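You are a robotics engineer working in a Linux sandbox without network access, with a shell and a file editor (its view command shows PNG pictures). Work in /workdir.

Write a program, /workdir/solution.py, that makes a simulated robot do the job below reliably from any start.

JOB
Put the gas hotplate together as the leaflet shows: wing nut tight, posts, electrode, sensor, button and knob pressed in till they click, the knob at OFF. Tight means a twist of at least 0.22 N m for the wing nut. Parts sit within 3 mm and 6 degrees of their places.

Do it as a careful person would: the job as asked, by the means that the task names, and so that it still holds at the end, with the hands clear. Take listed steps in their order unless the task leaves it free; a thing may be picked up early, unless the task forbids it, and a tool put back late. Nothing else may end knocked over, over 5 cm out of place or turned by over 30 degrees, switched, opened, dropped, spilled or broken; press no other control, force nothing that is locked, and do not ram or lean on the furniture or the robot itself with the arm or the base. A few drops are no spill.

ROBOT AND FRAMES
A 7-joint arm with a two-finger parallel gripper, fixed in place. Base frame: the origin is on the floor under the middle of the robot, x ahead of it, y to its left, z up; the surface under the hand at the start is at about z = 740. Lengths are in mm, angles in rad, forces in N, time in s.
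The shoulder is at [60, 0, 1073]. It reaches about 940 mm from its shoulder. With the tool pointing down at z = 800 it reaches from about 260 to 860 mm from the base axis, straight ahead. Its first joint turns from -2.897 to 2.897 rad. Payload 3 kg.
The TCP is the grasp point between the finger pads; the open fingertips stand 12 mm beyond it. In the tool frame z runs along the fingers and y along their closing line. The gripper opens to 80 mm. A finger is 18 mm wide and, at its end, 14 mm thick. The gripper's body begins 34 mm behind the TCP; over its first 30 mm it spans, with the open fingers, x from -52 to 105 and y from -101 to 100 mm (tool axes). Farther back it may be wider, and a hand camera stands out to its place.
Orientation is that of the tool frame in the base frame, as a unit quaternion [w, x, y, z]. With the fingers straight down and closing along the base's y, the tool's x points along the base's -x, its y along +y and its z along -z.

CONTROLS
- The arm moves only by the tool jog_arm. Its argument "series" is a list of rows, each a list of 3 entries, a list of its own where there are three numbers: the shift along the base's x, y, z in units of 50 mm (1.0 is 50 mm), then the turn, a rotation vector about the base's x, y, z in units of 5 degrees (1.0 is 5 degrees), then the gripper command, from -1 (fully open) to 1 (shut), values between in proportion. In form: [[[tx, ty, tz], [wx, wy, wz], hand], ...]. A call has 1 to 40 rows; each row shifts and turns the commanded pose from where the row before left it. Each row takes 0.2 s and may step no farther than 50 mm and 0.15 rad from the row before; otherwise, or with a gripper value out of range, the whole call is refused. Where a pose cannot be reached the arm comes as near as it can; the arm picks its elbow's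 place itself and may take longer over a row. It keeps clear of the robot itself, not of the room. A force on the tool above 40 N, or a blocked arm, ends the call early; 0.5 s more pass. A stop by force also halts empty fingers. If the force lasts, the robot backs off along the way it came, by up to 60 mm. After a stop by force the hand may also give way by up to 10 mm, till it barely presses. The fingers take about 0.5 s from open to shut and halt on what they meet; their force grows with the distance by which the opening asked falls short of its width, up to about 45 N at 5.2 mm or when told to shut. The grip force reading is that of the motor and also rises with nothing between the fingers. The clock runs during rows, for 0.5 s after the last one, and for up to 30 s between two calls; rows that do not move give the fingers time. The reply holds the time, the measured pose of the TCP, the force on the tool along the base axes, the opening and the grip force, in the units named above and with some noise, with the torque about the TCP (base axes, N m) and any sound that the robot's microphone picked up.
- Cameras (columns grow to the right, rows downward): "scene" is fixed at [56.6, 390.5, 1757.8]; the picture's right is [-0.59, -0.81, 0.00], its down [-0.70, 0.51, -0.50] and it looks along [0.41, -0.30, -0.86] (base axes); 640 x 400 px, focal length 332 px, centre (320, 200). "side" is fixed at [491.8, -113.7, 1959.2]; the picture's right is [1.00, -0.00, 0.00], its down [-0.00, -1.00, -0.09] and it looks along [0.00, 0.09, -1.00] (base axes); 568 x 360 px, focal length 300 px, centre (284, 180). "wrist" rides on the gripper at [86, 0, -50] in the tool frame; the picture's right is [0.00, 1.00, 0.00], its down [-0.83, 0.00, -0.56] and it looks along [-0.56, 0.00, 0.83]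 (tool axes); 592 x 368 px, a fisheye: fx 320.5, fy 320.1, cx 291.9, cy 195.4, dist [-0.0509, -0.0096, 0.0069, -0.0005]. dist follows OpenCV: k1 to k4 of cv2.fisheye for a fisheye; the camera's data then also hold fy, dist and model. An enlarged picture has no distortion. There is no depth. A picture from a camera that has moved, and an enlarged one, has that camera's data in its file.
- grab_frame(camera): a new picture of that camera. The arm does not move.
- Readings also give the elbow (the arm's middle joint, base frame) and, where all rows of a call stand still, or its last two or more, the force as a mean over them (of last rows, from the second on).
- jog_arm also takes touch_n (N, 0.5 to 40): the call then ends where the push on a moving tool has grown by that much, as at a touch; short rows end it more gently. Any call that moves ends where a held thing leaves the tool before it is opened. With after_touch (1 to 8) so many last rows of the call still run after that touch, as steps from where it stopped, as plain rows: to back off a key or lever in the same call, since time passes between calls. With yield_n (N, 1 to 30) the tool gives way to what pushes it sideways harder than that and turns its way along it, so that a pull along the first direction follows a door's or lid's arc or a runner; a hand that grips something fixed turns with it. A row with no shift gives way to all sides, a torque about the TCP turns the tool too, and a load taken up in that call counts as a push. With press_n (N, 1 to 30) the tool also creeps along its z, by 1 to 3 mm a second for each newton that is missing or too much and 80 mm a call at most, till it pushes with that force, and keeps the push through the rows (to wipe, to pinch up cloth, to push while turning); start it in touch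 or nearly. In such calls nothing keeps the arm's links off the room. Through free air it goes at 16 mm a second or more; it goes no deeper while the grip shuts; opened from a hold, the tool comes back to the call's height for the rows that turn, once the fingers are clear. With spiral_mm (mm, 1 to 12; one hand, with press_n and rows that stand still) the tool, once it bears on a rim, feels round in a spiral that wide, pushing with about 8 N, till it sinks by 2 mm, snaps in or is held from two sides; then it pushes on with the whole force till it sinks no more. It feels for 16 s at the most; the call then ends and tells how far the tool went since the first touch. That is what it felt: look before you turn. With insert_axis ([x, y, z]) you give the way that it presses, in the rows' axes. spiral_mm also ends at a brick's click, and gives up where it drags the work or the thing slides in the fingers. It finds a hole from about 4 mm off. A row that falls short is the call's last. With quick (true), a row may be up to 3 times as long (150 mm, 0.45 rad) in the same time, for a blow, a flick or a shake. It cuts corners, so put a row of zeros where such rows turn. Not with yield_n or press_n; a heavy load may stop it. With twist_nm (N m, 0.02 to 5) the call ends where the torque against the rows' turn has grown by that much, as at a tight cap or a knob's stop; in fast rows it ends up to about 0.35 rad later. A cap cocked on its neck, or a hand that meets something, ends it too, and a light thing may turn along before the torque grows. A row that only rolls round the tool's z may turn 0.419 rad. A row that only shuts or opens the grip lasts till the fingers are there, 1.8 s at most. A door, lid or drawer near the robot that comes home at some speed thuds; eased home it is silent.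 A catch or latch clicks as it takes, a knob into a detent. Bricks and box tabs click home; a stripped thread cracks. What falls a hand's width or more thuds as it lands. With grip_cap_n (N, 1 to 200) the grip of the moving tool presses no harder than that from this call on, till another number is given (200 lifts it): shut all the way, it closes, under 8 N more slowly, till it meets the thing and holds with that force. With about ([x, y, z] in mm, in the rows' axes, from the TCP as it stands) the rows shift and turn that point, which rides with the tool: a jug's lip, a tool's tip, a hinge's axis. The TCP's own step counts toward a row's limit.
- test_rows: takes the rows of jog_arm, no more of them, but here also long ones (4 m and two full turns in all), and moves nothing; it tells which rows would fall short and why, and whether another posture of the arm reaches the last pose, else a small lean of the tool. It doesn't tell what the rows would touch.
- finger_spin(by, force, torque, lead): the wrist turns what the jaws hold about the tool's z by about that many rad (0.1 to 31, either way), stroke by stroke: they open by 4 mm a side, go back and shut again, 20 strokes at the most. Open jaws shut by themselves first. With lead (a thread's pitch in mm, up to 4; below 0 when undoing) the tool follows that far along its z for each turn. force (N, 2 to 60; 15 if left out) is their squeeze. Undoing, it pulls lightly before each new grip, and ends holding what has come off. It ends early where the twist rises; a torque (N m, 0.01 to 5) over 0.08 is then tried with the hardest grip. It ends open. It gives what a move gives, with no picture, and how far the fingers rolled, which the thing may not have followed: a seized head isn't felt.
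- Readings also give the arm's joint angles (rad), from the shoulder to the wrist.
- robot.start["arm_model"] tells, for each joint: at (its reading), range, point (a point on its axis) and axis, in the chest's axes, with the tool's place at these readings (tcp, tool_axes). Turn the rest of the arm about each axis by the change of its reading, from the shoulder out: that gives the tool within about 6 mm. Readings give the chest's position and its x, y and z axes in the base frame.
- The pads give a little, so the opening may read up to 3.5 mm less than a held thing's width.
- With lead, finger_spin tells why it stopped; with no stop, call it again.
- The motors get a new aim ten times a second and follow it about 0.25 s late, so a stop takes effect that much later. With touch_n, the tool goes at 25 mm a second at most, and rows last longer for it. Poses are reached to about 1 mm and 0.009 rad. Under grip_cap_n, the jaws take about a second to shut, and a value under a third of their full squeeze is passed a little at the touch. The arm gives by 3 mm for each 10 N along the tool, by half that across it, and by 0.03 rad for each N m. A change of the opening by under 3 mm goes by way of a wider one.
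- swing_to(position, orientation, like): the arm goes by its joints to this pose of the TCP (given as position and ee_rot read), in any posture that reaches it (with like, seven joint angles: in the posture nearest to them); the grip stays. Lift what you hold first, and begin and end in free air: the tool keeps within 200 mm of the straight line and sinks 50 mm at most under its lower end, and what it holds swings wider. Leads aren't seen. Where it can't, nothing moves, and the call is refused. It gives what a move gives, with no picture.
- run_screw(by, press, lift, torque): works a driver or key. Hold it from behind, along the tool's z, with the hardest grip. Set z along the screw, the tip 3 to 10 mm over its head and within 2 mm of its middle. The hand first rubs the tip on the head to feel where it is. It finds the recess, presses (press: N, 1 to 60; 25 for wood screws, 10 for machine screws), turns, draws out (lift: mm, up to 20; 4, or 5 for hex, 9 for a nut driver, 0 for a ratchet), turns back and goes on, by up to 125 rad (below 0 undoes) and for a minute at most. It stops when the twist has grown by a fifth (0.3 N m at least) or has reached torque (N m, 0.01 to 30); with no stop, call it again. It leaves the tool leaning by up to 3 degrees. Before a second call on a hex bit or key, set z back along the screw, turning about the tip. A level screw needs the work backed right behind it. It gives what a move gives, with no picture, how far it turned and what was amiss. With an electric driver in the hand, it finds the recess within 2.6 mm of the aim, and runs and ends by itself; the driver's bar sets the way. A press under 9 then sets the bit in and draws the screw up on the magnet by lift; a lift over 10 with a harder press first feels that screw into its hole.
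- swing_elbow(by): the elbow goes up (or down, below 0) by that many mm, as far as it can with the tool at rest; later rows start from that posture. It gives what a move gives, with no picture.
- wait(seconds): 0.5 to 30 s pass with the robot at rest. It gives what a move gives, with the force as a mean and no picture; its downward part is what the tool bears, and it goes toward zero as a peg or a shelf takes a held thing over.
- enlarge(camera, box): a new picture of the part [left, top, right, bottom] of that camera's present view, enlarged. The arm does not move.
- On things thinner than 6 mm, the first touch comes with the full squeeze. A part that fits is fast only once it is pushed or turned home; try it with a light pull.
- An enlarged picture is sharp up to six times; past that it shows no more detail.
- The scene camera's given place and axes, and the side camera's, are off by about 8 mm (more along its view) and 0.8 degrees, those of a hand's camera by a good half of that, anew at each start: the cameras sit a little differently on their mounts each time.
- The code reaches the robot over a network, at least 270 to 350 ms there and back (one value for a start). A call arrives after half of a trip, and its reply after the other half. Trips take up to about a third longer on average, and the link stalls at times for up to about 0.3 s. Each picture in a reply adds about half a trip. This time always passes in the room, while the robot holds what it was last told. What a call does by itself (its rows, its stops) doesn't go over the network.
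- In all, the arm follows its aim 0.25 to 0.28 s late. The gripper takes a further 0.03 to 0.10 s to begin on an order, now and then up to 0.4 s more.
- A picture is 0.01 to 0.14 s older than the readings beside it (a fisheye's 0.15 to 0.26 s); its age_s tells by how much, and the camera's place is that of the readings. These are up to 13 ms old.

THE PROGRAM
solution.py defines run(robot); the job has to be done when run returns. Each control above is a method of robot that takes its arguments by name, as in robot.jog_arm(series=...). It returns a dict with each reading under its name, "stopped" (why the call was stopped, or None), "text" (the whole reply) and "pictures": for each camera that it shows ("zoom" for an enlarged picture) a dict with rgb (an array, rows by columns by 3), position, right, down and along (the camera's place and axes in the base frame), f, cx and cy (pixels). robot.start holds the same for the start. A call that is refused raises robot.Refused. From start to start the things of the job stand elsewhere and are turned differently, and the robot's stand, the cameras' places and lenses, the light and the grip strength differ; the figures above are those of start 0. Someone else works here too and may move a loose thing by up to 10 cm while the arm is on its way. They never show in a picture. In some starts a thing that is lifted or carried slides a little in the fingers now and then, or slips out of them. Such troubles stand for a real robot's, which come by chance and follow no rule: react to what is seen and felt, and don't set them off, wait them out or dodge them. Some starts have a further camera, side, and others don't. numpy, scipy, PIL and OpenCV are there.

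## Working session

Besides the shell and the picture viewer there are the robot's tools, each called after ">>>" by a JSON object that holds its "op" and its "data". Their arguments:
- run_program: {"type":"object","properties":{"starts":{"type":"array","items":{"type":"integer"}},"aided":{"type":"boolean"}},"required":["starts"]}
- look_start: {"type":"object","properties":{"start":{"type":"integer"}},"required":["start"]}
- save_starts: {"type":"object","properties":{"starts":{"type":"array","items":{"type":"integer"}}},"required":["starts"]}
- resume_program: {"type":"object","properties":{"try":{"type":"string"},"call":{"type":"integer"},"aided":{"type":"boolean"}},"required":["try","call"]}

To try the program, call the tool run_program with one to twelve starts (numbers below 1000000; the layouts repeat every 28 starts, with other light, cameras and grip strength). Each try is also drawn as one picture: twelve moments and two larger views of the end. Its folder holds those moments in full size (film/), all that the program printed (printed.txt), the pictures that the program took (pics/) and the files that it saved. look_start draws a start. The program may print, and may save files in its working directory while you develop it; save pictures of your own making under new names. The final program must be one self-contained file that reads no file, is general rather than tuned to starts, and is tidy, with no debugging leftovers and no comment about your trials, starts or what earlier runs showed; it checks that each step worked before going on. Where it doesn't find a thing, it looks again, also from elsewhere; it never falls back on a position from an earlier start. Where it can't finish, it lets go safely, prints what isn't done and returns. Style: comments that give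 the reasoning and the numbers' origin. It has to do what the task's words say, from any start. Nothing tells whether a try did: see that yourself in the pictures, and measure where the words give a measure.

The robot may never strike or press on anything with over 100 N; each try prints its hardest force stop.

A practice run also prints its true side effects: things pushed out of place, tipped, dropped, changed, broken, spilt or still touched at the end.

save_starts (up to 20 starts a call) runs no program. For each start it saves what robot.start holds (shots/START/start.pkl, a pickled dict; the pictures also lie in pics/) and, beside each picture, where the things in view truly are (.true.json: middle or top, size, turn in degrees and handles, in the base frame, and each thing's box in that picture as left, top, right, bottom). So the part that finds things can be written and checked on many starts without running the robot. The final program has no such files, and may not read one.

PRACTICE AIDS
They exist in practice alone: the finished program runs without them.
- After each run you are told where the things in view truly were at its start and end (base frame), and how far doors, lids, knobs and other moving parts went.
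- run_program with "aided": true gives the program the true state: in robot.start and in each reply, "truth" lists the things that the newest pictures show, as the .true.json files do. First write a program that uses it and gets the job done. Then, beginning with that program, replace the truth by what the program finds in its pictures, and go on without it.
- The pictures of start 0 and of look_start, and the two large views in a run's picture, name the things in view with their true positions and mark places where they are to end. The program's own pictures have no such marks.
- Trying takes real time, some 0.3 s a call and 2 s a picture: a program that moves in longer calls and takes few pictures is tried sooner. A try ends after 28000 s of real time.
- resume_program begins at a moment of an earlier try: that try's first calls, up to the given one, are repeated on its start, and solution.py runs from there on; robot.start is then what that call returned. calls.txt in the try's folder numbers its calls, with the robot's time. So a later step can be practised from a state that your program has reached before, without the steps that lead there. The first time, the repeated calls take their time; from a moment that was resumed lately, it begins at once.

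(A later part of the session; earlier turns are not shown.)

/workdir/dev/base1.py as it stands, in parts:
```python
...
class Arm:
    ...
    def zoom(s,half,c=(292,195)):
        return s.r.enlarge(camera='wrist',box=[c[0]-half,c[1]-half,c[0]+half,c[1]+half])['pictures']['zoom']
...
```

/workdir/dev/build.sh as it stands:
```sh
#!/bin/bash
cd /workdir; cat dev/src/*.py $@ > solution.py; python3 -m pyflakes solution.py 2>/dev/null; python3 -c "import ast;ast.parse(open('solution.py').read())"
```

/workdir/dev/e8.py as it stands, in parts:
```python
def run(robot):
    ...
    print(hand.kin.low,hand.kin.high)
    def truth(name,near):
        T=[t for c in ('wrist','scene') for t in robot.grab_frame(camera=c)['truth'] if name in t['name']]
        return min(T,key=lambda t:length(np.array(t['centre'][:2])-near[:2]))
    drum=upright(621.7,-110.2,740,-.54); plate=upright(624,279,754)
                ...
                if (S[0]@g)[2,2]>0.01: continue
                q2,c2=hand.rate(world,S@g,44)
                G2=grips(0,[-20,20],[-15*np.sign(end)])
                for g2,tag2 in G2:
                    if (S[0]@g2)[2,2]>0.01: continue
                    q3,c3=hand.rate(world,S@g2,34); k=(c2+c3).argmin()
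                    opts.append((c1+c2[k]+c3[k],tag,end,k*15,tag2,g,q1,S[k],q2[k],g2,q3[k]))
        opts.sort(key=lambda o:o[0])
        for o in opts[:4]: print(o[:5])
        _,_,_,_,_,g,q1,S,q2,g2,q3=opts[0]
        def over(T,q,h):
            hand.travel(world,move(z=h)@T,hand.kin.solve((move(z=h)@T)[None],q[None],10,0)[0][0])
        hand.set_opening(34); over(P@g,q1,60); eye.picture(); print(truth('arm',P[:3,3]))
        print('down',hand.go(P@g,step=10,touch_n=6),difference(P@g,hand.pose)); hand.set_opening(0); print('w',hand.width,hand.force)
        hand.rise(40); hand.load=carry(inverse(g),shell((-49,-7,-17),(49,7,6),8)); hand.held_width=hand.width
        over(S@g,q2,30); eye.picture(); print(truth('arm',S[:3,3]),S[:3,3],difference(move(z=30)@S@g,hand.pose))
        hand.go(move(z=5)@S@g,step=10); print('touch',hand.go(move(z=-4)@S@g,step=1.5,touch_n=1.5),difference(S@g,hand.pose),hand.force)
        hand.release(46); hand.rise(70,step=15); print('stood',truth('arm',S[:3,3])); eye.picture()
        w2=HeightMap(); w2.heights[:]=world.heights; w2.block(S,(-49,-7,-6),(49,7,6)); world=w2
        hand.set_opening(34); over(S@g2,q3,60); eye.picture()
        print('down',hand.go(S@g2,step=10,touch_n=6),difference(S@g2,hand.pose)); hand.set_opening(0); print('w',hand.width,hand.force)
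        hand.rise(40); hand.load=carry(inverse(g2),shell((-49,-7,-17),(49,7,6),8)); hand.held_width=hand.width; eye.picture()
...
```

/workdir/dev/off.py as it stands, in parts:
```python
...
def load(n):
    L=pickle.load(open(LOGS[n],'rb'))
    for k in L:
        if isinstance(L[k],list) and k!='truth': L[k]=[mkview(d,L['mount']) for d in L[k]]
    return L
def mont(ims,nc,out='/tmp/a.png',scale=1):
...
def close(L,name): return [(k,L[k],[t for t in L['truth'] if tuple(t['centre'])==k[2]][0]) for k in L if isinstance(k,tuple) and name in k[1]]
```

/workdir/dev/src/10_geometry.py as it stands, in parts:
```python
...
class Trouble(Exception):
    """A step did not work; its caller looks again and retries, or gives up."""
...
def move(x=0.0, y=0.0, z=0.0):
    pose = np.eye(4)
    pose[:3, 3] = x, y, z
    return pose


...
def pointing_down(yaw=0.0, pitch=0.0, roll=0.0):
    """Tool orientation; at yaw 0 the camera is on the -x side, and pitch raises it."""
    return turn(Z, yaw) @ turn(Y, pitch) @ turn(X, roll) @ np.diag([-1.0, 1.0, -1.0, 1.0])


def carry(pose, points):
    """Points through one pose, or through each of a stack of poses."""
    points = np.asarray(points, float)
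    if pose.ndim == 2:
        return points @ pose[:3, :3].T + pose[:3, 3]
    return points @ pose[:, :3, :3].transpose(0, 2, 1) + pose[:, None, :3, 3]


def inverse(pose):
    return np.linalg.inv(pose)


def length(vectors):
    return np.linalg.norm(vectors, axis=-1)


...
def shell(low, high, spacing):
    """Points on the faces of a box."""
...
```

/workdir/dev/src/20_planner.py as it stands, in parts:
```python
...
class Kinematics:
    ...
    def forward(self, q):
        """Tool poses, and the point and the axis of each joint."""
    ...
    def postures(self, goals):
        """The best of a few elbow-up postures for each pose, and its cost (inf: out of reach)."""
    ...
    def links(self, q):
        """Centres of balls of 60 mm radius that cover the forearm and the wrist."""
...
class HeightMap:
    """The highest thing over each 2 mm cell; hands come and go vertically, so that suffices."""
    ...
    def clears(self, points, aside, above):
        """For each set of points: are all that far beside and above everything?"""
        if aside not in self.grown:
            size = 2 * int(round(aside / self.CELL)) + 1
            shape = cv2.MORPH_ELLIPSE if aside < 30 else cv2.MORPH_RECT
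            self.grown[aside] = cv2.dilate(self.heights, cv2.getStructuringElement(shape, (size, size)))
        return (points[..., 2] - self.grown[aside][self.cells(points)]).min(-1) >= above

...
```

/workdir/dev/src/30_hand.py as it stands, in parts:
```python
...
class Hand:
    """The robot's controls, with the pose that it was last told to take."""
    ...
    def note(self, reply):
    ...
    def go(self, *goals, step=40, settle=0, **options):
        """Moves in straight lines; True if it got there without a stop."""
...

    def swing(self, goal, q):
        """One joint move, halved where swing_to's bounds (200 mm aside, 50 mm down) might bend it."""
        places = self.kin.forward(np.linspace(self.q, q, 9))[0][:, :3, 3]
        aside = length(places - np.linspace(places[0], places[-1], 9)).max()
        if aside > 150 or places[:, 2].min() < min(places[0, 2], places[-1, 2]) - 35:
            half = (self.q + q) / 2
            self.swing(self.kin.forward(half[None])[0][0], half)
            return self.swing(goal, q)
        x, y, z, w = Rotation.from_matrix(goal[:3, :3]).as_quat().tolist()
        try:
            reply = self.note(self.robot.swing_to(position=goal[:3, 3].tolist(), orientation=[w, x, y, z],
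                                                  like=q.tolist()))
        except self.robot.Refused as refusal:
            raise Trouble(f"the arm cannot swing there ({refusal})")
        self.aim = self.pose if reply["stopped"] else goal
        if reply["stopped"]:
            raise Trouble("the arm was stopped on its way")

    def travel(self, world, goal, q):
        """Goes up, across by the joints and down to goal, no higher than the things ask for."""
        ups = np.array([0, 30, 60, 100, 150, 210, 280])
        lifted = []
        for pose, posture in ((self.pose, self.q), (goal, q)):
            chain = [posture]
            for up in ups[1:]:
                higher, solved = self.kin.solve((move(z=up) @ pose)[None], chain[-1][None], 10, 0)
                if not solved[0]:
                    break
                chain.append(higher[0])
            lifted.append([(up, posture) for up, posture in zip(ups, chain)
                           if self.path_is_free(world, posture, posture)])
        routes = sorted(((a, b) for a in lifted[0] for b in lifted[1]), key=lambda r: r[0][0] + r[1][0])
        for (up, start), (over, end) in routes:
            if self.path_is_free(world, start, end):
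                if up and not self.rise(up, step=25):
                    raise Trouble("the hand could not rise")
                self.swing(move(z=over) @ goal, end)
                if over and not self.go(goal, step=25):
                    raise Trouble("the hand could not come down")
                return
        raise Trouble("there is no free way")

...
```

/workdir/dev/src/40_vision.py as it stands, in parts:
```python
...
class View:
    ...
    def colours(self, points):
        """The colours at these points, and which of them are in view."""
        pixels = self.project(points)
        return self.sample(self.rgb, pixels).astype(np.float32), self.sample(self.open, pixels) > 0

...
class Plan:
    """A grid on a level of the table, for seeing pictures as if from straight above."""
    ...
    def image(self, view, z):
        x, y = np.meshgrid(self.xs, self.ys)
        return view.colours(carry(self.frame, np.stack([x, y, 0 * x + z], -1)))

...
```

```bash
cd /workdir; tail -5 runs/021_start0/calls.txt | cut -c1-400; cat > /tmp/t.py <<'E'
exec(open('/workdir/dev/off.py').read())
st=pickle.load(open('/workdir/shots/0/start.pkl','rb')); print(st['arm_model'])
hand=Hand(types.SimpleNamespace(start=st)); w=HeightMap()
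for spot in ((624,279),(420,-280),(480,100)):
  print(spot,'bearing',np.degrees(np.arctan2(spot[1],spot[0]-60)))
  for p in (-70,-55,-45,45,60,70,80):
    P=np.array([move(*spot,818)@pointing_down(y,p) for y in range(0,360,15)])
    q,c=hand.kin.postures(P); cl=w.clears(hand.kin.links(q)[1],60,65)
    print(p,' '.join('  - ' if not np.isfinite(x) else '%3.1f%s'%(min(x,9.9),' ' if k else '*') for x,k in zip(c,cl)))
E
python3 /tmp/t.py
```

```text
11 16.4 s grab_frame
12 20.0 s jog_arm
13 21.6 s jog_arm
14 22.7 s jog_arm
15 25.3 s jog_arm
{'at': [0.06074, -0.47264, -0.82729, 2.39058, -0.3824, 1.11474, -0.5332], 'range': [[-2.86234, 2.86234], [-1.72788, 1.72788], [-2.86234, 2.86234], [0.10472, 3.03687], [-2.86234, 2.86234], [-0.57596, 3.12414], [-3.64774, 2.07694]], 'point': [[60.0, 0.0, 0.0], [60.0, 0.0, 0.0], [-83.6, -8.7, 281.4], [-30.3, -66.3, 306.8], [280.0, -285.1, 206.3], [280.0, -285.1, 206.3], [355.8, -329.8, 99.2]], 'axis': [[0.0, 0.0, 1.0], [-0.0607, 0.9982, 0.0], [-0.4543, -0.0276, 0.8904], [0.6131, 0.7155, 0.335], [0.7731, -0.4561, -0.4407], [0.5081, 0.8613, 0.0], [-0.0003, 0.0002, -1.0]], 'slides': [False, False, False, False, False, False, False], 'tcp': [355.8, -329.8, -0.8], 'tool_axes': [[-1.0, -0.0002, 0.0003], [-0.0002, 1.0, 0.0002], [-0.0003, 0.0002, -1.0]]}
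(624, 279) bearing 26.320720975763898
-70   -    -    -  2.6  0.0  0.0  0.0  0.0  0.0  0.0  2.5    -    -    -    -    -    -    -    -    -  4.2  3.0  4.0  4.1*
-55 4.6  4.0    -  1.1  0.0  0.0  0.0  0.0  0.0  0.0  0.0  2.2    -    -    -    -    -    -    -  3.8  2.2  0.7  0.6  1.2 
-45 3.2  1.6    -  0.6  0.0  0.0  0.0  0.0  0.0  0.0  0.0  0.0  1.5  2.8  3.2  3.4  3.3  3.9  4.6  2.6  0.9  0.5  0.5  0.4 
45 1.5  2.8  3.2  2.2  0.8  0.0  0.0  0.0  0.0  0.0  0.0  0.0  0.2  0.8    -  0.6  0.0  0.0  0.0  0.0  0.0  0.0  0.0  0.0 
60   -    -    -    -    -  1.9  0.0  0.0  0.0  0.0  0.0  0.0  0.0  4.3    -  1.9  0.0  0.0  0.0  0.0  0.0  0.0  0.4    - 
70   -    -    -    -    -    -  0.4  0.0  0.0  0.0  0.0  0.0  0.0    -    -  2.6  0.0  0.0  0.0  0.0  0.0  0.0  2.5    - 
80   -    -    -    -    -    -  2.6  0.0  0.0  0.0  0.0  0.0  0.1    -    -  2.5  0.0  0.0  0.0  0.0  0.0  0.0    -    - 
(420, -280) bearing -37.8749836510982
-70 0.3  0.0  0.0  0.0  0.0  0.0  0.0  0.0  0.0  0.0  0.0  0.0  0.6  1.5  2.3  2.9  2.7  3.1    -    -    -    -    -  1.2 
-55 0.0  0.0  0.0  0.0  0.0  0.0  0.0  0.0  0.0  0.0  0.0  0.0  0.8  1.8  2.8  1.9  0.6  0.6    -    -    -    -    -  1.3 
-45 0.0  0.0  0.0  0.0  0.0  0.0  0.0  0.0  0.0  0.0  0.0  0.1  1.0  2.1  2.3  0.7  0.6  0.7    -    -  3.2    -    -  0.5 
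45 0.0  0.0  0.0  0.0  0.0  0.0  0.0  0.0  0.8    -    -  0.5  0.0  0.0  0.0  0.0  0.0  0.0  0.0  0.0  0.0  0.0  0.0  0.0 
60 0.0  0.0  0.0  0.0  0.0  0.0  0.0  0.2  1.7    -    -  1.5  0.2  0.0  0.0  0.0  0.0  0.0  0.0  0.0  0.0  0.0  0.0  0.0 
70 0.0  0.0  0.0  0.0  0.0  0.0  0.0  0.3  1.4    -    -  1.4  0.3  0.0  0.0  0.0  0.0  0.0  0.0  0.0  0.0  0.0  0.0  0.0 
80 0.0  0.0  0.0  0.0  0.0  0.0  0.0  0.2  1.3    -    -  1.4  0.2  0.0  0.0  0.0  0.0  0.0  0.0  0.0  0.0  0.0  0.0  0.0 
(480, 100) bearing 13.392497753751098
-70   -    -  3.2  1.5  0.4  0.0  0.0  0.0  0.0  0.0  0.0  0.0  0.0  0.0  0.0  0.1  0.9  1.7  2.3  2.6  2.5    -    -    - 
-55   -    -  3.4  1.0  0.4  0.0  0.0  0.0  0.0  0.0  0.0  0.0  0.0  0.0  0.0  0.3  1.2  2.2  2.4  0.9  0.6    -    -    - 
-45 3.6    -  2.6  0.3  0.2  0.0  0.0  0.0  0.0  0.0  0.0  0.0  0.0  0.0  0.0  0.6  1.6  2.6  1.1  0.7  1.0    -    -  4.1 
45 0.0  0.0  0.0  0.0  0.0  0.0  0.0  0.0  0.0  0.0  0.3  0.4  3.9    -  2.6  0.5  0.2  0.0  0.0  0.0  0.0  0.0  0.0  0.0 
60 0.0  0.0  0.0  0.0  0.0  0.0  0.0  0.0  0.0  0.0  0.7  1.4    -    -  6.4  1.3  0.5  0.0  0.0  0.0  0.0  0.0  0.0  0.0 
70 0.0  0.0  0.0  0.0  0.0  0.0  0.0  0.0  0.0  0.0  0.7  1.7  4.2    -    -  1.5  0.5  0.0  0.0  0.0  0.0  0.0  0.0  0.0 
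80 0.0  0.0  0.0  0.0  0.0  0.0  0.0  0.0  0.0  0.0  0.4  1.6  3.0    -  2.5  1.5  0.2  0.0  0.0  0.0  0.0  0.0  0.0  0.0 
```

```bash
cd /workdir; python3 - <<'E'
import re
s=open('dev/e8.py').read()
s=s.replace("    def truth(name,near):","""    orig=robot.swing_to
    def sw(**k):
        try:
            r=orig(**k); print('swing',np.array(k['position']),np.array(k['like']),'->',np.array(r['joint angles'])); return r
        except robot.Refused as e:
            print('REFUSED',e,hand.q,hand.pose[:3,3],np.array(k['position']),np.array(k['like'])); raise
    robot.swing_to=sw
    def truth(name,near):""",1)
s=s.replace("for o in opts[:4]: print(o[:5])","print([float(x) for o in opts[:2] for x in (o[0],*o[1],o[2],o[3],*o[4])])")
s=s.replace("print(truth('arm',","print(brief(truth('arm',").replace("[:3,3]))\n","[:3,3])))\n") if 0 else s
s=s.replace("return min(T,key=lambda t:length(np.array(t['centre'][:2])-near[:2]))","t=min(T,key=lambda t:length(np.array(t['centre'][:2])-near[:2])); return {k:t[k] for k in ('centre','yaw','tilt')}")
open('dev/e8.py','w').write(s)
s=open('dev/src/30_hand.py').read()
a=s.index("    def swing(self"); b=s.index("    def travel(")
s=s[:a]+'''    def swing(self, goal, q):
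        """One joint move; halved where swing_to's bounds (200 mm aside, 50 mm down) might bend it."""
        places = self.kin.forward(np.linspace(self.q, q, 9))[0][:, :3, 3]
        aside = length(places - np.linspace(places[0], places[-1], 9)).max()
        if aside < 150 and places[:, 2].min() > min(places[0, 2], places[-1, 2]) - 35:
            x, y, z, w = Rotation.from_matrix(goal[:3, :3]).as_quat().tolist()
            try:
                reply = self.note(self.robot.swing_to(position=goal[:3, 3].tolist(),
                                                      orientation=[w, x, y, z], like=q.tolist()))
                self.aim = self.pose if reply["stopped"] else goal
                if reply["stopped"]:
                    raise Trouble("the arm was stopped on its way")
                return
            except self.robot.Refused:
                if np.abs(q - self.q).max() < 0.5:  # so short that a straight move is much the same
                    return self.reach(goal)
        half = (self.q + q) / 2
        self.swing(self.kin.forward(half[None])[0][0], half)
        self.swing(goal, q)

    def reach(self, *goals, **options):
        if not self.go(*goals, **options):
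            raise Trouble("the hand did not get there")

'''+s[b:]
open('dev/src/30_hand.py','w').write(s)
E
dev/build.sh dev/e8.py
```

```text
(no output)
```

>>> {"op": "run_program", "data": {"starts": [0], "aided": true}}

```text
start 0: the program crashed; ended at 106 s after 65 calls; force stops 0; side effects: gas arm1 is still touched; picture: runs/022_start0/film.png
truly, at the start (base frame, mm): gas hotplate drum middle [583.0, -110.0, 784.0], turned -91.0 degrees; burner hub middle [386.0, 81.0, 754.0], turned -75.0 degrees; burner arm middle [395.0, -299.0, 747.0], turned 166.0 degrees; burner arm middle [626.0, -528.0, 747.0], turned 130.0 degrees; burner arm middle [798.0, -392.0, 747.0], turned -167.0 degrees; burner arm middle [352.0, -146.0, 747.0], turned 62.0 degrees; burner arm middle [587.0, -309.0, 762.0], turned -119.0 degrees; burner arm middle [736.0, -325.0, 751.0], turned 5.0 degrees; burner cover middle [393.0, 428.0, 745.0], turned -42.0 degrees; crepe plate middle [624.0, 279.0, 752.0], turned -93.0 degrees; wing nut middle [394.0, 238.0, 749.0], turned -71.0 degrees; plate post middle [565.0, -444.0, 788.0], turned -94.0 degrees; plate post middle [609.0, -448.0, 788.0], turned -94.0 degrees; plate post middle [654.0, -451.0, 788.0], turned -94.0 degrees; spark electrode middle [520.0, -441.0, 776.0], turned -94.0 degrees; flame sensor middle [475.0, -438.0, 776.0], turned -94.0 degrees
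truly, at the end (base frame, mm): gas hotplate drum middle [583.0, -110.0, 784.0], turned -91.0 degrees; burner hub middle [386.0, 81.0, 754.0], turned -75.0 degrees; burner arm middle [395.0, -298.0, 786.0], turned 166.0 degrees; burner arm middle [626.0, -528.0, 747.0], turned 130.0 degrees; burner arm middle [798.0, -392.0, 747.0], turned -167.0 degrees; burner arm middle [623.0, 210.0, 760.0], turned 150.0 degrees; burner arm middle [587.0, -309.0, 762.0], turned -119.0 degrees; burner arm middle [736.0, -325.0, 751.0], turned 5.0 degrees; burner cover middle [393.0, 428.0, 745.0], turned -42.0 degrees; crepe plate middle [624.0, 279.0, 752.0], turned -93.0 degrees; wing nut middle [394.0, 238.0, 749.0], turned -71.0 degrees; plate post middle [565.0, -444.0, 788.0], turned -94.0 degrees; plate post middle [609.0, -448.0, 788.0], turned -94.0 degrees; plate post middle [654.0, -451.0, 788.0], turned -94.0 degrees; spark electrode middle [520.0, -441.0, 776.0], turned -94.0 degrees; flame sensor middle [475.0, -438.0, 776.0], turned -94.0 degrees
0.4 -2.3]
swing [564.3 -27.2 925.7] [-0.1  0.1 -0.1  2.4  1.3  0.8 -0.8] -> [-0.1  0.1 -0.1  2.4  1.3  0.8 -0.8]
swing [599.1 270.5 853. ] [ 0.5  0.4 -0.   2.1  1.9  0.4 -2.3] -> [ 0.5  0.4  0.   2.1  1.9  0.4 -2.3]
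{'centre': [608.0, 276.0, 833.0], 'yaw': 37.0, 'tilt': 90} [604. 279. 803.] (array([0.5, 0.6, 0.2]), array([-0. ,  0.1,  0.1]))
touch False (array([-0.6, -0.2,  1.2]), array([-0. ,  0.1,  0.1])) [0.7 0.2 0.3]
stood {'centre': [609.0, 276.0, 802.0], 'yaw': 151.0, 'tilt': 90}
swing [501.4 306.7 870.3] [ 0.6  0.3  0.   2.2  0.   0.8 -1.4] -> [ 0.6  0.3  0.   2.2  0.   0.8 -1.4]
swing [595.  284.2 938. ] [ 0.7  0.4  0.1  2.1 -1.6  1.1 -0.7] -> [ 0.7  0.4  0.1  2.1 -1.6  1.1 -0.7]
down True (array([ 0.1, -0.1, -0.6]), array([-0.2,  0.1,  0. ]))
w 12.9 [-0.1 -0.2  0.2]
[inf inf  0.  0.  0.  0.  4. inf inf inf inf inf]
swing [635.9 202.1 907.5] [ 0.3  0.5  0.   1.8  0.2  1.  -2.4] -> [ 0.3  0.5  0.   1.8  0.2  1.  -2.4]
{'centre': [623.0, 208.0, 790.0], 'yaw': 150.0, 'tilt': 7}
touch False (array([-0.2, -0.2, -0.4]), array([-0.1,  0.1,  0. ])) [-0.3 -0.4  0.4]
laid {'centre': [623.0, 210.0, 760.0], 'yaw': 150.0, 'tilt': 6}
{'centre': [395.0, -299.0, 747.0], 'yaw': 166.0, 'tilt': 90}
swing [ 438.1 -299.   917.3] [-0.5  0.3 -0.   2.1 -0.3  1.3 -0.4] -> [-0.5  0.3 -0.   2.1 -0.3  1.3 -0.4]
{'centre': [395.0, -299.0, 747.0], 'yaw': 166.0, 'tilt': 90}
[inf, -20.0, 0.0, 15.0, -90.0, 0.0, 15.0, 0.0, 20.0, inf, -20.0, 0.0, 15.0, -90.0, 0.0, 15.0, 180.0, -20.0]
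swing [ 415.7 -298.5  845.9] [-1.7  0.3  0.8  2.6 -0.7  0.1 -3.2] -> [-1.8  0.3  0.9  2.6 -0.7  0.1 -3.2]
{'centre': [395.0, -299.0, 747.0], 'yaw': 166.0, 'tilt': 90}
down True (array([0.3, 0.1, 0.5]), array([-0.3, -0. , -0.1]))
w 12.2 [-0.  -0.2  0. ]
Traceback (most recent call last):
  File "solution.py", line 740, in run
    over(S@g,q2,30); eye.picture(); print(truth('arm',S[:3,3]),S[:3,3],difference(move(z=30)@S@g,hand.pose))
    ~~~~^^^^^^^^^^^
  File "solution.py", line 736, in over
    hand.travel(world,move(z=h)@T,hand.kin.solve((move(z=h)@T)[None],q[None],10,0)[0][0])
    ~~~~~~~~~~~^^^^^^^^^^^^^^^^^^^^^^^^^^^^^^^^^^^^^^^^^^^^^^^^^^^^^^^^^^^^^^^^^^^^^^^^^^
  File "solution.py", line 356, in travel
    raise Trouble("there is no free way")
<run_path>.Trouble: there is no free way
```

```bash
cd /workdir; head -20 runs/022_start0/printed.txt | cut -c1-200; ls runs/022_start0/pics | grep -v json | tr '\n' ' '; cat dev/pics.sh; grep -n grab runs/022_start0/calls.txt | tr '\n' ' '
```

```text
[-2.9 -1.7 -2.9  0.1 -2.9 -0.6 -3.6] [2.9 1.7 2.9 3.  2.9 3.1 2.1]
{'centre': [352.0, -146.0, 747.0], 'yaw': 62.0, 'tilt': 90}
swing [ 395.1 -146.   857.3] [-0.3  0.2 -0.   2.4 -0.2  1.1 -0.2] -> [-0.3  0.2 -0.   2.4 -0.2  1.1 -0.2]
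{'centre': [352.0, -146.0, 747.0], 'yaw': 62.0, 'tilt': 90}
[1.3954487126976682, -20.0, 180.0, 45.0, 90.0, 150.0, -15.0, 0.0, -20.0, inf, -20.0, 180.0, 45.0, 90.0, 0.0, -15.0, 180.0, 20.0]
swing [ 347.5 -166.2  816.8] [-0.6  0.2 -0.2  2.7  1.1  0.9  0.3] -> [-0.6  0.2 -0.2  2.7  1.1  0.9  0.3]
{'centre': [352.0, -146.0, 747.0], 'yaw': 62.0, 'tilt': 90}
down True (array([ 0.6, -0.9,  0.4]), array([ 0.1, -0.2, -0.2]))
w 11.9 [ 0.  -0.3 -0.1]
REFUSED it found no way there; nothing moved [-0.6 -0.3 -0.2  2.7  0.8  1.1  0.7] [ 347.5 -168.1  946.7] [599.1 270.5 853. ] [ 0.5  0.4 -0.   2.1  1.9  0.4 -2.3]
swing [564.3 -27.2 925.7] [-0.1  0.1 -0.1  2.4  1.3  0.8 -0.8] -> [-0.1  0.1 -0.1  2.4  1.3  0.8 -0.8]
swing [599.1 270.5 853. ] [ 0.5  0.4 -0.   2.1  1.9  0.4 -2.3] -> [ 0.5  0.4  0.   2.1  1.9  0.4 -2.3]
{'centre': [608.0, 276.0, 833.0], 'yaw': 37.0, 'tilt': 90} [604. 279. 803.] (array([0.5, 0.6, 0.2]), array([-0. ,  0.1,  0.1]))
touch False (array([-0.6, -0.2,  1.2]), array([-0. ,  0.1,  0.1])) [0.7 0.2 0.3]
stood {'centre': [609.0, 276.0, 802.0], 'yaw': 151.0, 'tilt': 90}
swing [501.4 306.7 870.3] [ 0.6  0.3  0.   2.2  0.   0.8 -1.4] -> [ 0.6  0.3  0.   2.2  0.   0.8 -1.4]
swing [595.  284.2 938. ] [ 0.7  0.4  0.1  2.1 -1.6  1.1 -0.7] -> [ 0.7  0.4  0.1  2.1 -1.6  1.1 -0.7]
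down True (array([ 0.1, -0.1, -0.6]), array([-0.2,  0.1,  0. ]))
w 12.9 [-0.1 -0.2  0.2]
[inf inf  0.  0.  0.  0.  4. inf inf inf inf inf]
000_scene.png 000_side.png 000_wrist.png 001_wrist.png 003_scene.png 005_wrist.png 006_scene.png 007_zoom.png 011_wrist.png 012_wrist.png 013_scene.png 023_wrist.png 024_wrist.png 025_scene.png 031_wrist.png 032_scene.png 033_wrist.png 040_wrist.png 046_wrist.png 051_wrist.png 052_wrist.png 053_scene.png 058_wrist.png 059_scene.png 060_wrist.png 061_scene.png 065_wrist.png 066_scene.png 067_zoom.png 072_wrist.png 073_wrist.png 074_scene.png #!/bin/bash
# montage of the last run's own pictures: pics.sh ncols scale [first count]
d=$(ls -d /workdir/runs/* | tail -1); F=($(ls $d/pics/*.png | grep -v '/000_')); echo $d ${#F[@]}
python3 - $1 $2 ${F[@]:${3:-0}:${4:-100}} <<'PY'
import sys
from PIL import Image
nc=int(sys.argv[1]); s=float(sys.argv[2]); ims=[Image.open(f).convert('RGB') for f in sys.argv[3:]]
ims=[i.resize((int(i.width*s),int(i.height*s)),Image.LANCZOS) for i in ims]
w=max(i.width for i in ims); h=max(i.height for i in ims)
W=Image.new('RGB',(w*nc,h*((len(ims)+nc-1)//nc)))
for k,i in enumerate(ims): W.paste(i,((k%nc)*w,(k//nc)*h))
W.save('/tmp/a.png')
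PY
1:1 5.5 s grab_frame 2:2 6.0 s grab_frame 4:4 9.4 s grab_frame 5:5 10.0 s grab_frame 9:9 16.2 s grab_frame 10:10 16.8 s grab_frame 11:11 17.5 s grab_frame 18:18 33.3 s grab_frame 19:19 33.9 s grab_frame 20:20 34.5 s grab_frame 25:25 42.4 s grab_frame 26:26 42.9 s grab_frame 27:27 43.5 s grab_frame 33:33 55.6 s grab_frame 37:37 62.0 s grab_frame 41:41 70.4 s grab_frame 42:42 71.0 s grab_frame 43:43 71.7 s grab_frame 47:47 79.1 s grab_frame 48:48 79.6 s grab_frame 49:49 80.2 s grab_frame 50:50 80.8 s grab_frame 53:53 87.2 s grab_frame 54:54 87.8 s grab_frame 59:59 98.0 s grab_frame 60:60 98.6 s grab_frame 61:61 99.2 s grab_frame 
```

```bash
cd /workdir; cat > /tmp/t.py <<'E'
exec(open('/workdir/dev/off.py').read())
mont([np.array(Image.open(f'/workdir/runs/022_start0/pics/{n:03d}_wrist.png').convert('RGB')) for n in (11,23,33,40,46,51)],3,scale=.9)
E
python3 /tmp/t.py
```

```text
(no output)
```

View /tmp/a.png

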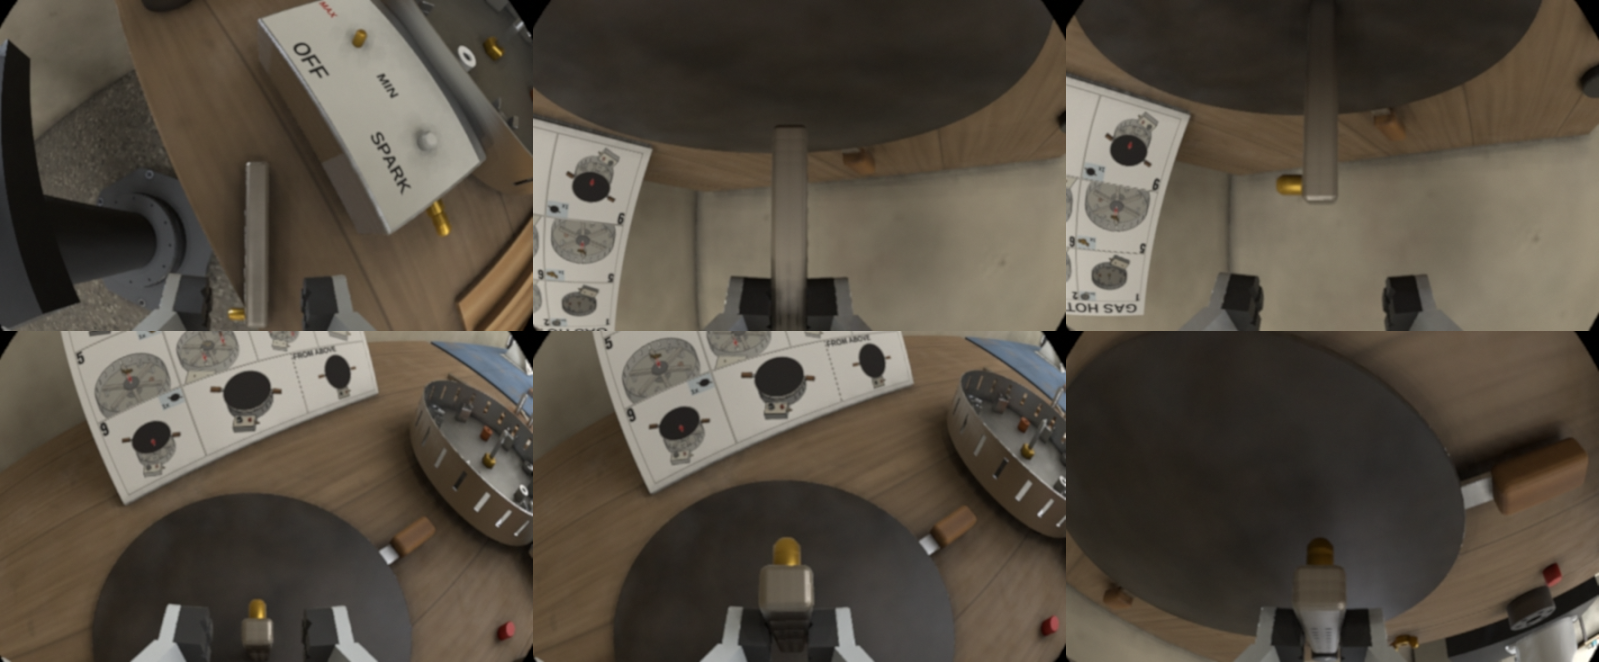

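```bash
cd /workdir
cat > /tmp/t.py <<'E'
exec(open('/workdir/dev/off.py').read())
ims=[]
for n in (0,1,2,3,5,7,9,10):
    L=load(n); P=Plan(L['drum'],(-330,300),(-520,-80),1.6)
    acc=0;ws=0
    for v in L['survey']:
        c,s=P.image(v,14); x,y=np.meshgrid(P.xs,P.ys); e=carry(inverse(L['drum']),v.pose[:3,3])
        w=s*np.exp(-np.hypot(x-e[0],y-e[1])/15); acc=acc+c*w[...,None]; ws=ws+w
    im=(acc/(ws[...,None]+1e-30)).transpose(1,0,2)[::-1,::-1]
    u=np.log((im[...,0]+4)/(im[...,2]+4)); wood=np.median(u)
    pan=np.concatenate([c[s] for c,s in (v.colours(carry(L['drum'],shell((-203,-53,59),(-150,53,59),5))) for v in L['cal'])]); pan=np.median(pan,0)
    u0=np.log(pan[0]/pan[2]); print(n,'wood',np.median(im.reshape(-1,3),0),round(wood,2),'panel',pan,round(u0,2))
    ims.append(255-170*(u-u0)/(wood-u0))
mont(ims,4)
E
python3 /tmp/t.py
```

```text
0 wood [113.7  94.6  72.9] 0.41 panel [227. 223. 210.] 0.08
1 wood [87.3 73.7 56.9] 0.39 panel [231. 233. 225.] 0.03
2 wood [89.6 80.  65.4] 0.3 panel [193. 204. 206.] -0.07
3 wood [87.7 72.7 54.1] 0.45 panel [200. 200. 189.] 0.06
5 wood [103.1  83.4  62. ] 0.48 panel [211. 204. 188.] 0.12
7 wood [68.  54.3 40.1] 0.49 panel [146. 142. 134.] 0.09
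9 wood [75.2 65.5 54.9] 0.3 panel [152. 157. 158.] -0.04
10 wood [88.1 69.2 48.1] 0.57 panel [201. 191. 170.] 0.17
```

View /tmp/a.png

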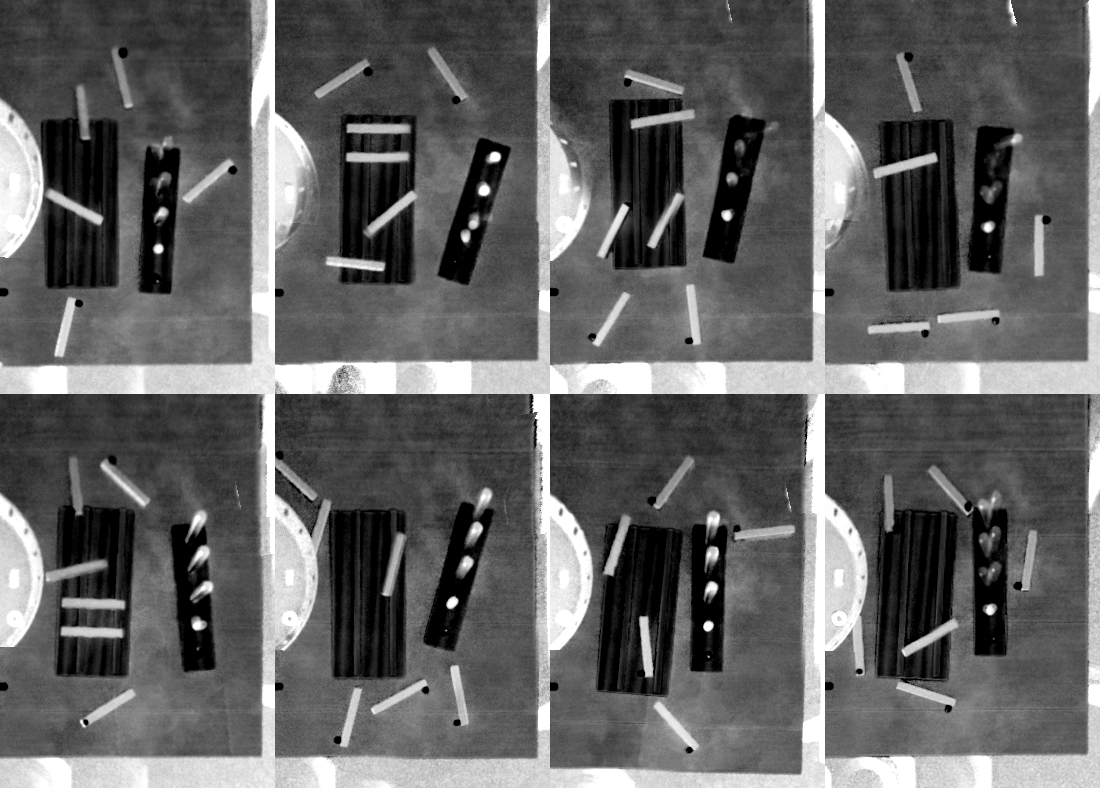

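```bash
cd /workdir; cat > /tmp/t.py <<'E'
exec(open('/workdir/dev/off.py').read())
ims=[]
def W(v):
    im=cv2.GaussianBlur(v.rgb.astype(np.float32),(0,0),1.2); u=np.log((im[...,0]+4)/(im[...,2]+4)); return 90-450*(u-np.median(u))
for n,i in ((2,2),(5,0),(7,4),(10,5),(10,3),(9,1)):
    L=load(n); C=close(L,'arm'); k,vs,t=C[i%len(C)]; print(n,t['tilt'],len(vs))
    ims+=[vs[0].rgb,W(vs[0])]
mont(ims,6,scale=.45)
E
python3 /tmp/t.py
```

```text
2 0 1
5 90 1
7 90 2
10 180 2
10 90 2
9 90 2
```

View /tmp/a.png

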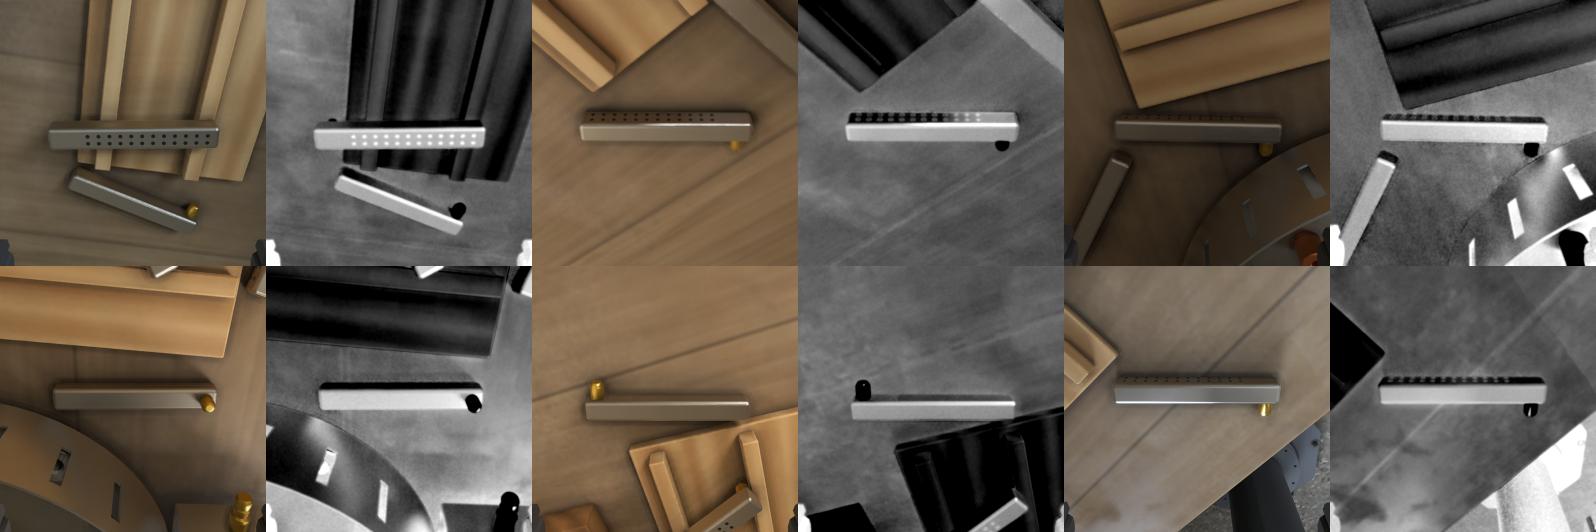

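```bash
cd /workdir; cat > /tmp/t.py <<'E'
exec(open('/workdir/dev/off.py').read())
ims=[]
for n in (0,7):
    L=load(n)
    print([ (k[1],len(L[k])) for k in L if isinstance(k,tuple) and 'arm' not in k[1]])
    for nm in ('hub','cover','nut','knob','button','electrode'):
        C=close(L,nm)
        ims.append([v.rgb for v in C[0][1]] if C else [])
z=np.zeros((592,592,3),np.uint8)
rows=[i[0] if i else z for i in ims[:6]]+[i[-1] if i else z for i in ims[:6]]+[i[-1] if i else z for i in ims[6:]]
mont([255*(r/255)**.75 for r in rows],6,scale=.48)
E
python3 /tmp/t.py
```

```text
[('spark electrode', 2), ('burner hub', 2), ('wing nut', 2), ('crepe plate', 2), ('burner cover', 2)]
[('spark electrode', 2), ('burner hub', 2), ('wing nut', 2), ('crepe plate', 2), ('burner cover', 2)]
```

View /tmp/a.png

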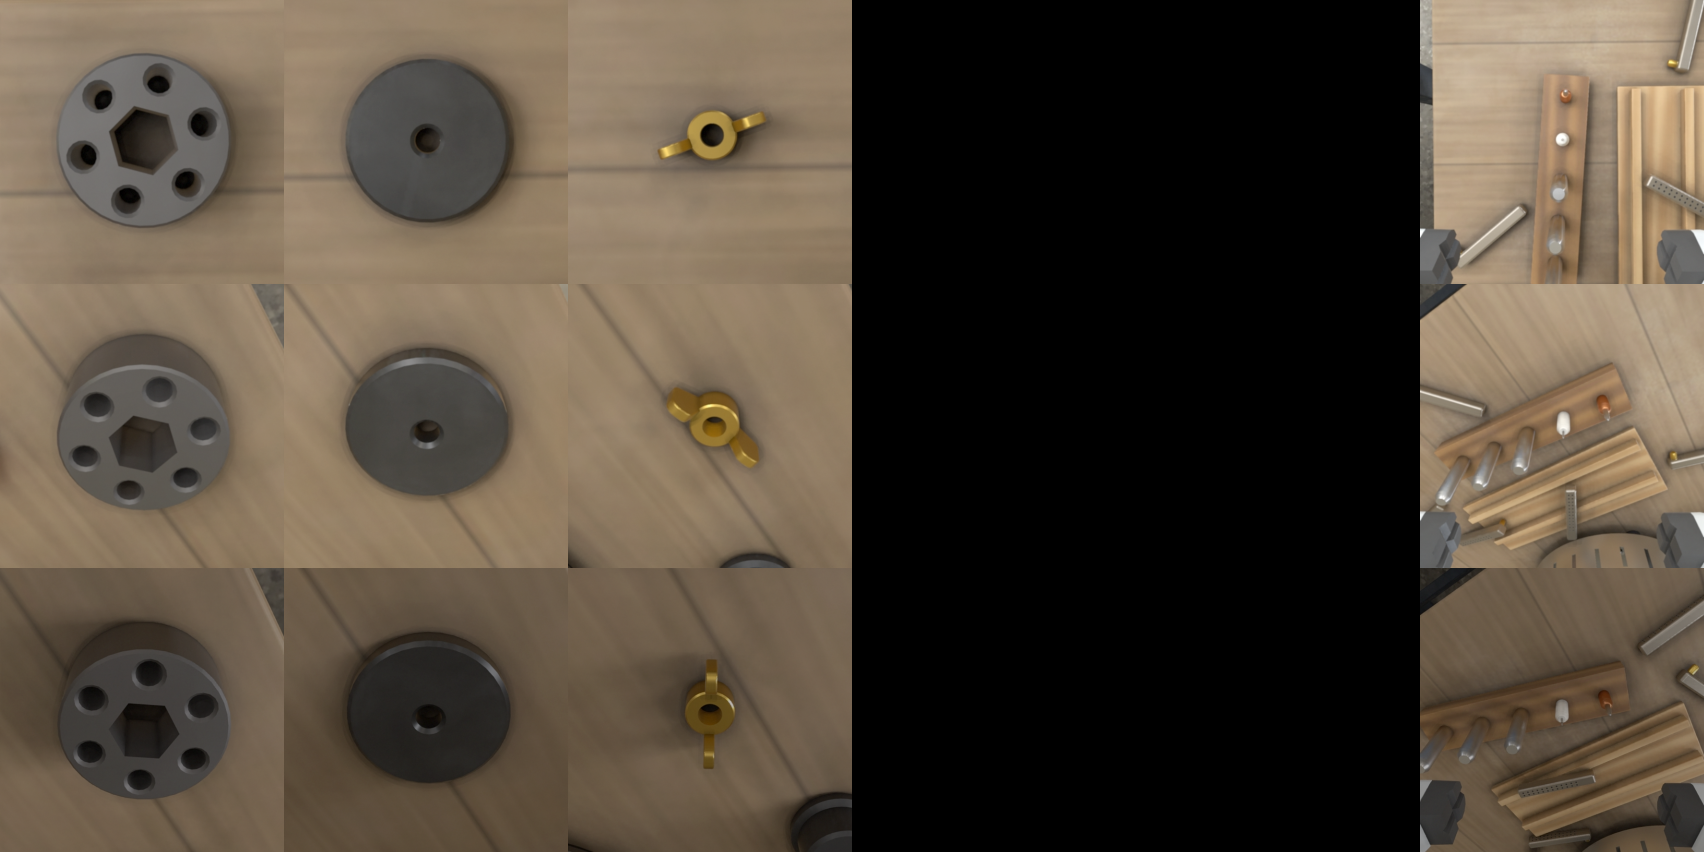

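```bash
cd /workdir; cat > /tmp/t.py <<'E'
exec(open('/workdir/dev/off.py').read())
ims=[];ws_=[]
for n in (0,1,3,9,10):
    L=load(n); P=Plan(L['drum'],(-330,330),(-60,780),2.4)
    acc=0;ws=0
    for v in L['survey']:
        c,s=P.image(v,14); x,y=np.meshgrid(P.xs,P.ys); e=carry(inverse(L['drum']),v.pose[:3,3])
        w=s*np.exp(-np.hypot(x-e[0],y-e[1])/15); acc=acc+c*w[...,None]; ws=ws+w
    im=(acc/(ws[...,None]+1e-30)).transpose(1,0,2)[::-1,::-1]
    u=np.log((im[...,0]+4)/(im[...,2]+4))
    ims.append(255*(im/255)**.75); ws_.append(120-300*(u-np.median(u)))
mont(ims+ws_,5)
E
python3 /tmp/t.py; ls runs/01[2-8]_start0/pics/*zoom.png | tr '\n' ' ' | cut -c1-1500
```

```text
runs/012_start0/pics/008_zoom.png runs/012_start0/pics/011_zoom.png runs/012_start0/pics/014_zoom.png runs/012_start0/pics/017_zoom.png runs/012_start0/pics/027_zoom.png runs/012_start0/pics/036_zoom.png runs/012_start0/pics/039_zoom.png runs/012_start0/pics/042_zoom.png runs/012_start0/pics/045_zoom.png runs/012_start0/pics/048_zoom.png runs/012_start0/pics/058_zoom.png runs/012_start0/pics/063_zoom.png runs/012_start0/pics/065_zoom.png runs/012_start0/pics/069_zoom.png runs/012_start0/pics/079_zoom.png runs/012_start0/pics/081_zoom.png runs/012_start0/pics/085_zoom.png runs/012_start0/pics/087_zoom.png runs/013_start0/pics/094_zoom.png runs/013_start0/pics/098_zoom.png runs/013_start0/pics/102_zoom.png runs/014_start0/pics/108_zoom.png runs/014_start0/pics/111_zoom.png runs/014_start0/pics/115_zoom.png runs/014_start0/pics/118_zoom.png runs/014_start0/pics/132_zoom.png runs/014_start0/pics/136_zoom.png runs/014_start0/pics/141_zoom.png runs/014_start0/pics/144_zoom.png runs/014_start0/pics/147_zoom.png runs/014_start0/pics/151_zoom.png runs/014_start0/pics/165_zoom.png runs/014_start0/pics/168_zoom.png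 runs/014_start0/pics/173_zoom.png runs/014_start0/pics/176_zoom.png runs/014_start0/pics/179_zoom.png runs/014_start0/pics/182_zoom.png runs/014_start0/pics/196_zoom.png runs/014_start0/pics/200_zoom.png runs/015_start0/pics/220_zoom.png runs/015_start0/pics/223_zoom.png runs/015_start0/pics/242_zoom.png runs/015_start0/pics/246_zoom.png runs/015_start0/pics/255_zoom.png runs
```

View /tmp/a.png

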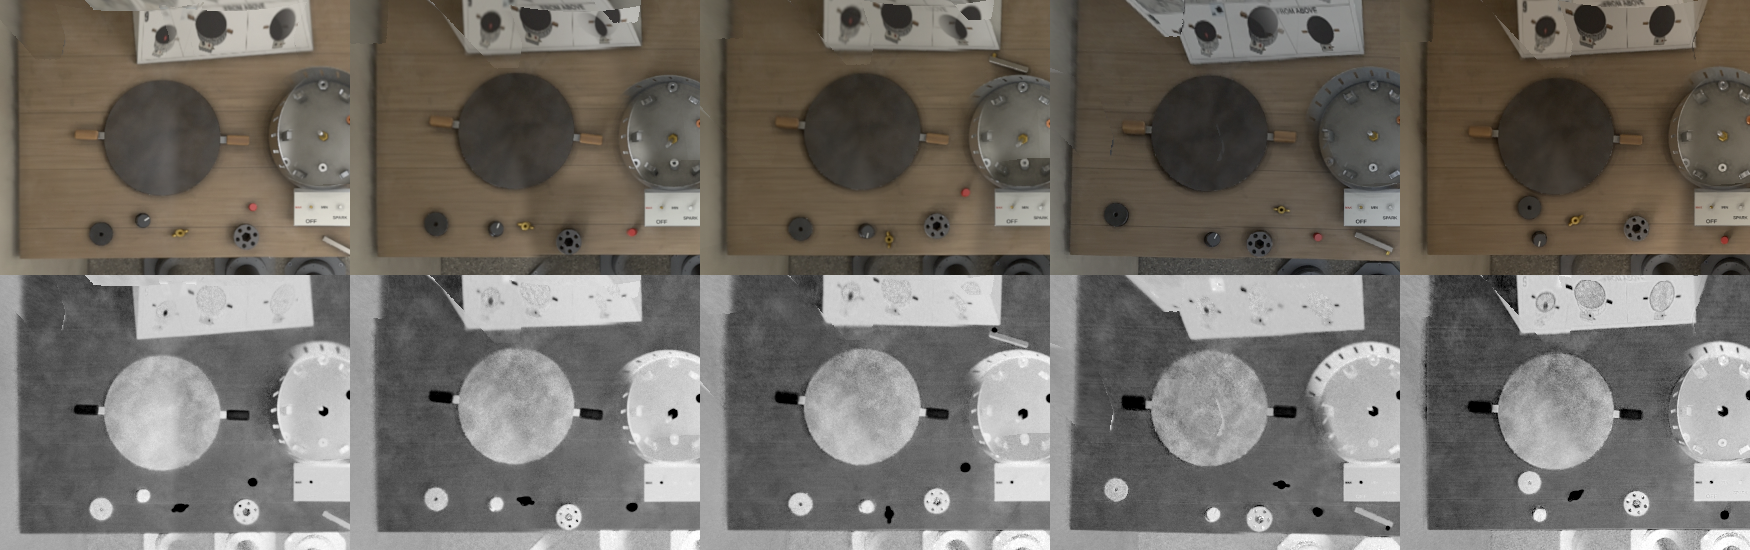

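```bash
cd /workdir; cat > /tmp/t.py <<'E'
exec(open('/workdir/dev/off.py').read())
F=sorted(glob.glob('/workdir/runs/01[56]_start0/pics/*zoom.png'))[-18:]; print([f[14:17]+f[-13:-9] for f in F])
mont([np.array(Image.open(f).convert('RGB').resize((250,250),Image.LANCZOS)) for f in F],6)
E
python3 /tmp/t.py
```

```text
['015/220', '015/223', '015/242', '015/246', '015/255', '015/258', '015/270', '015/274', '016/299', '016/323', '016/336', '016/347']
```

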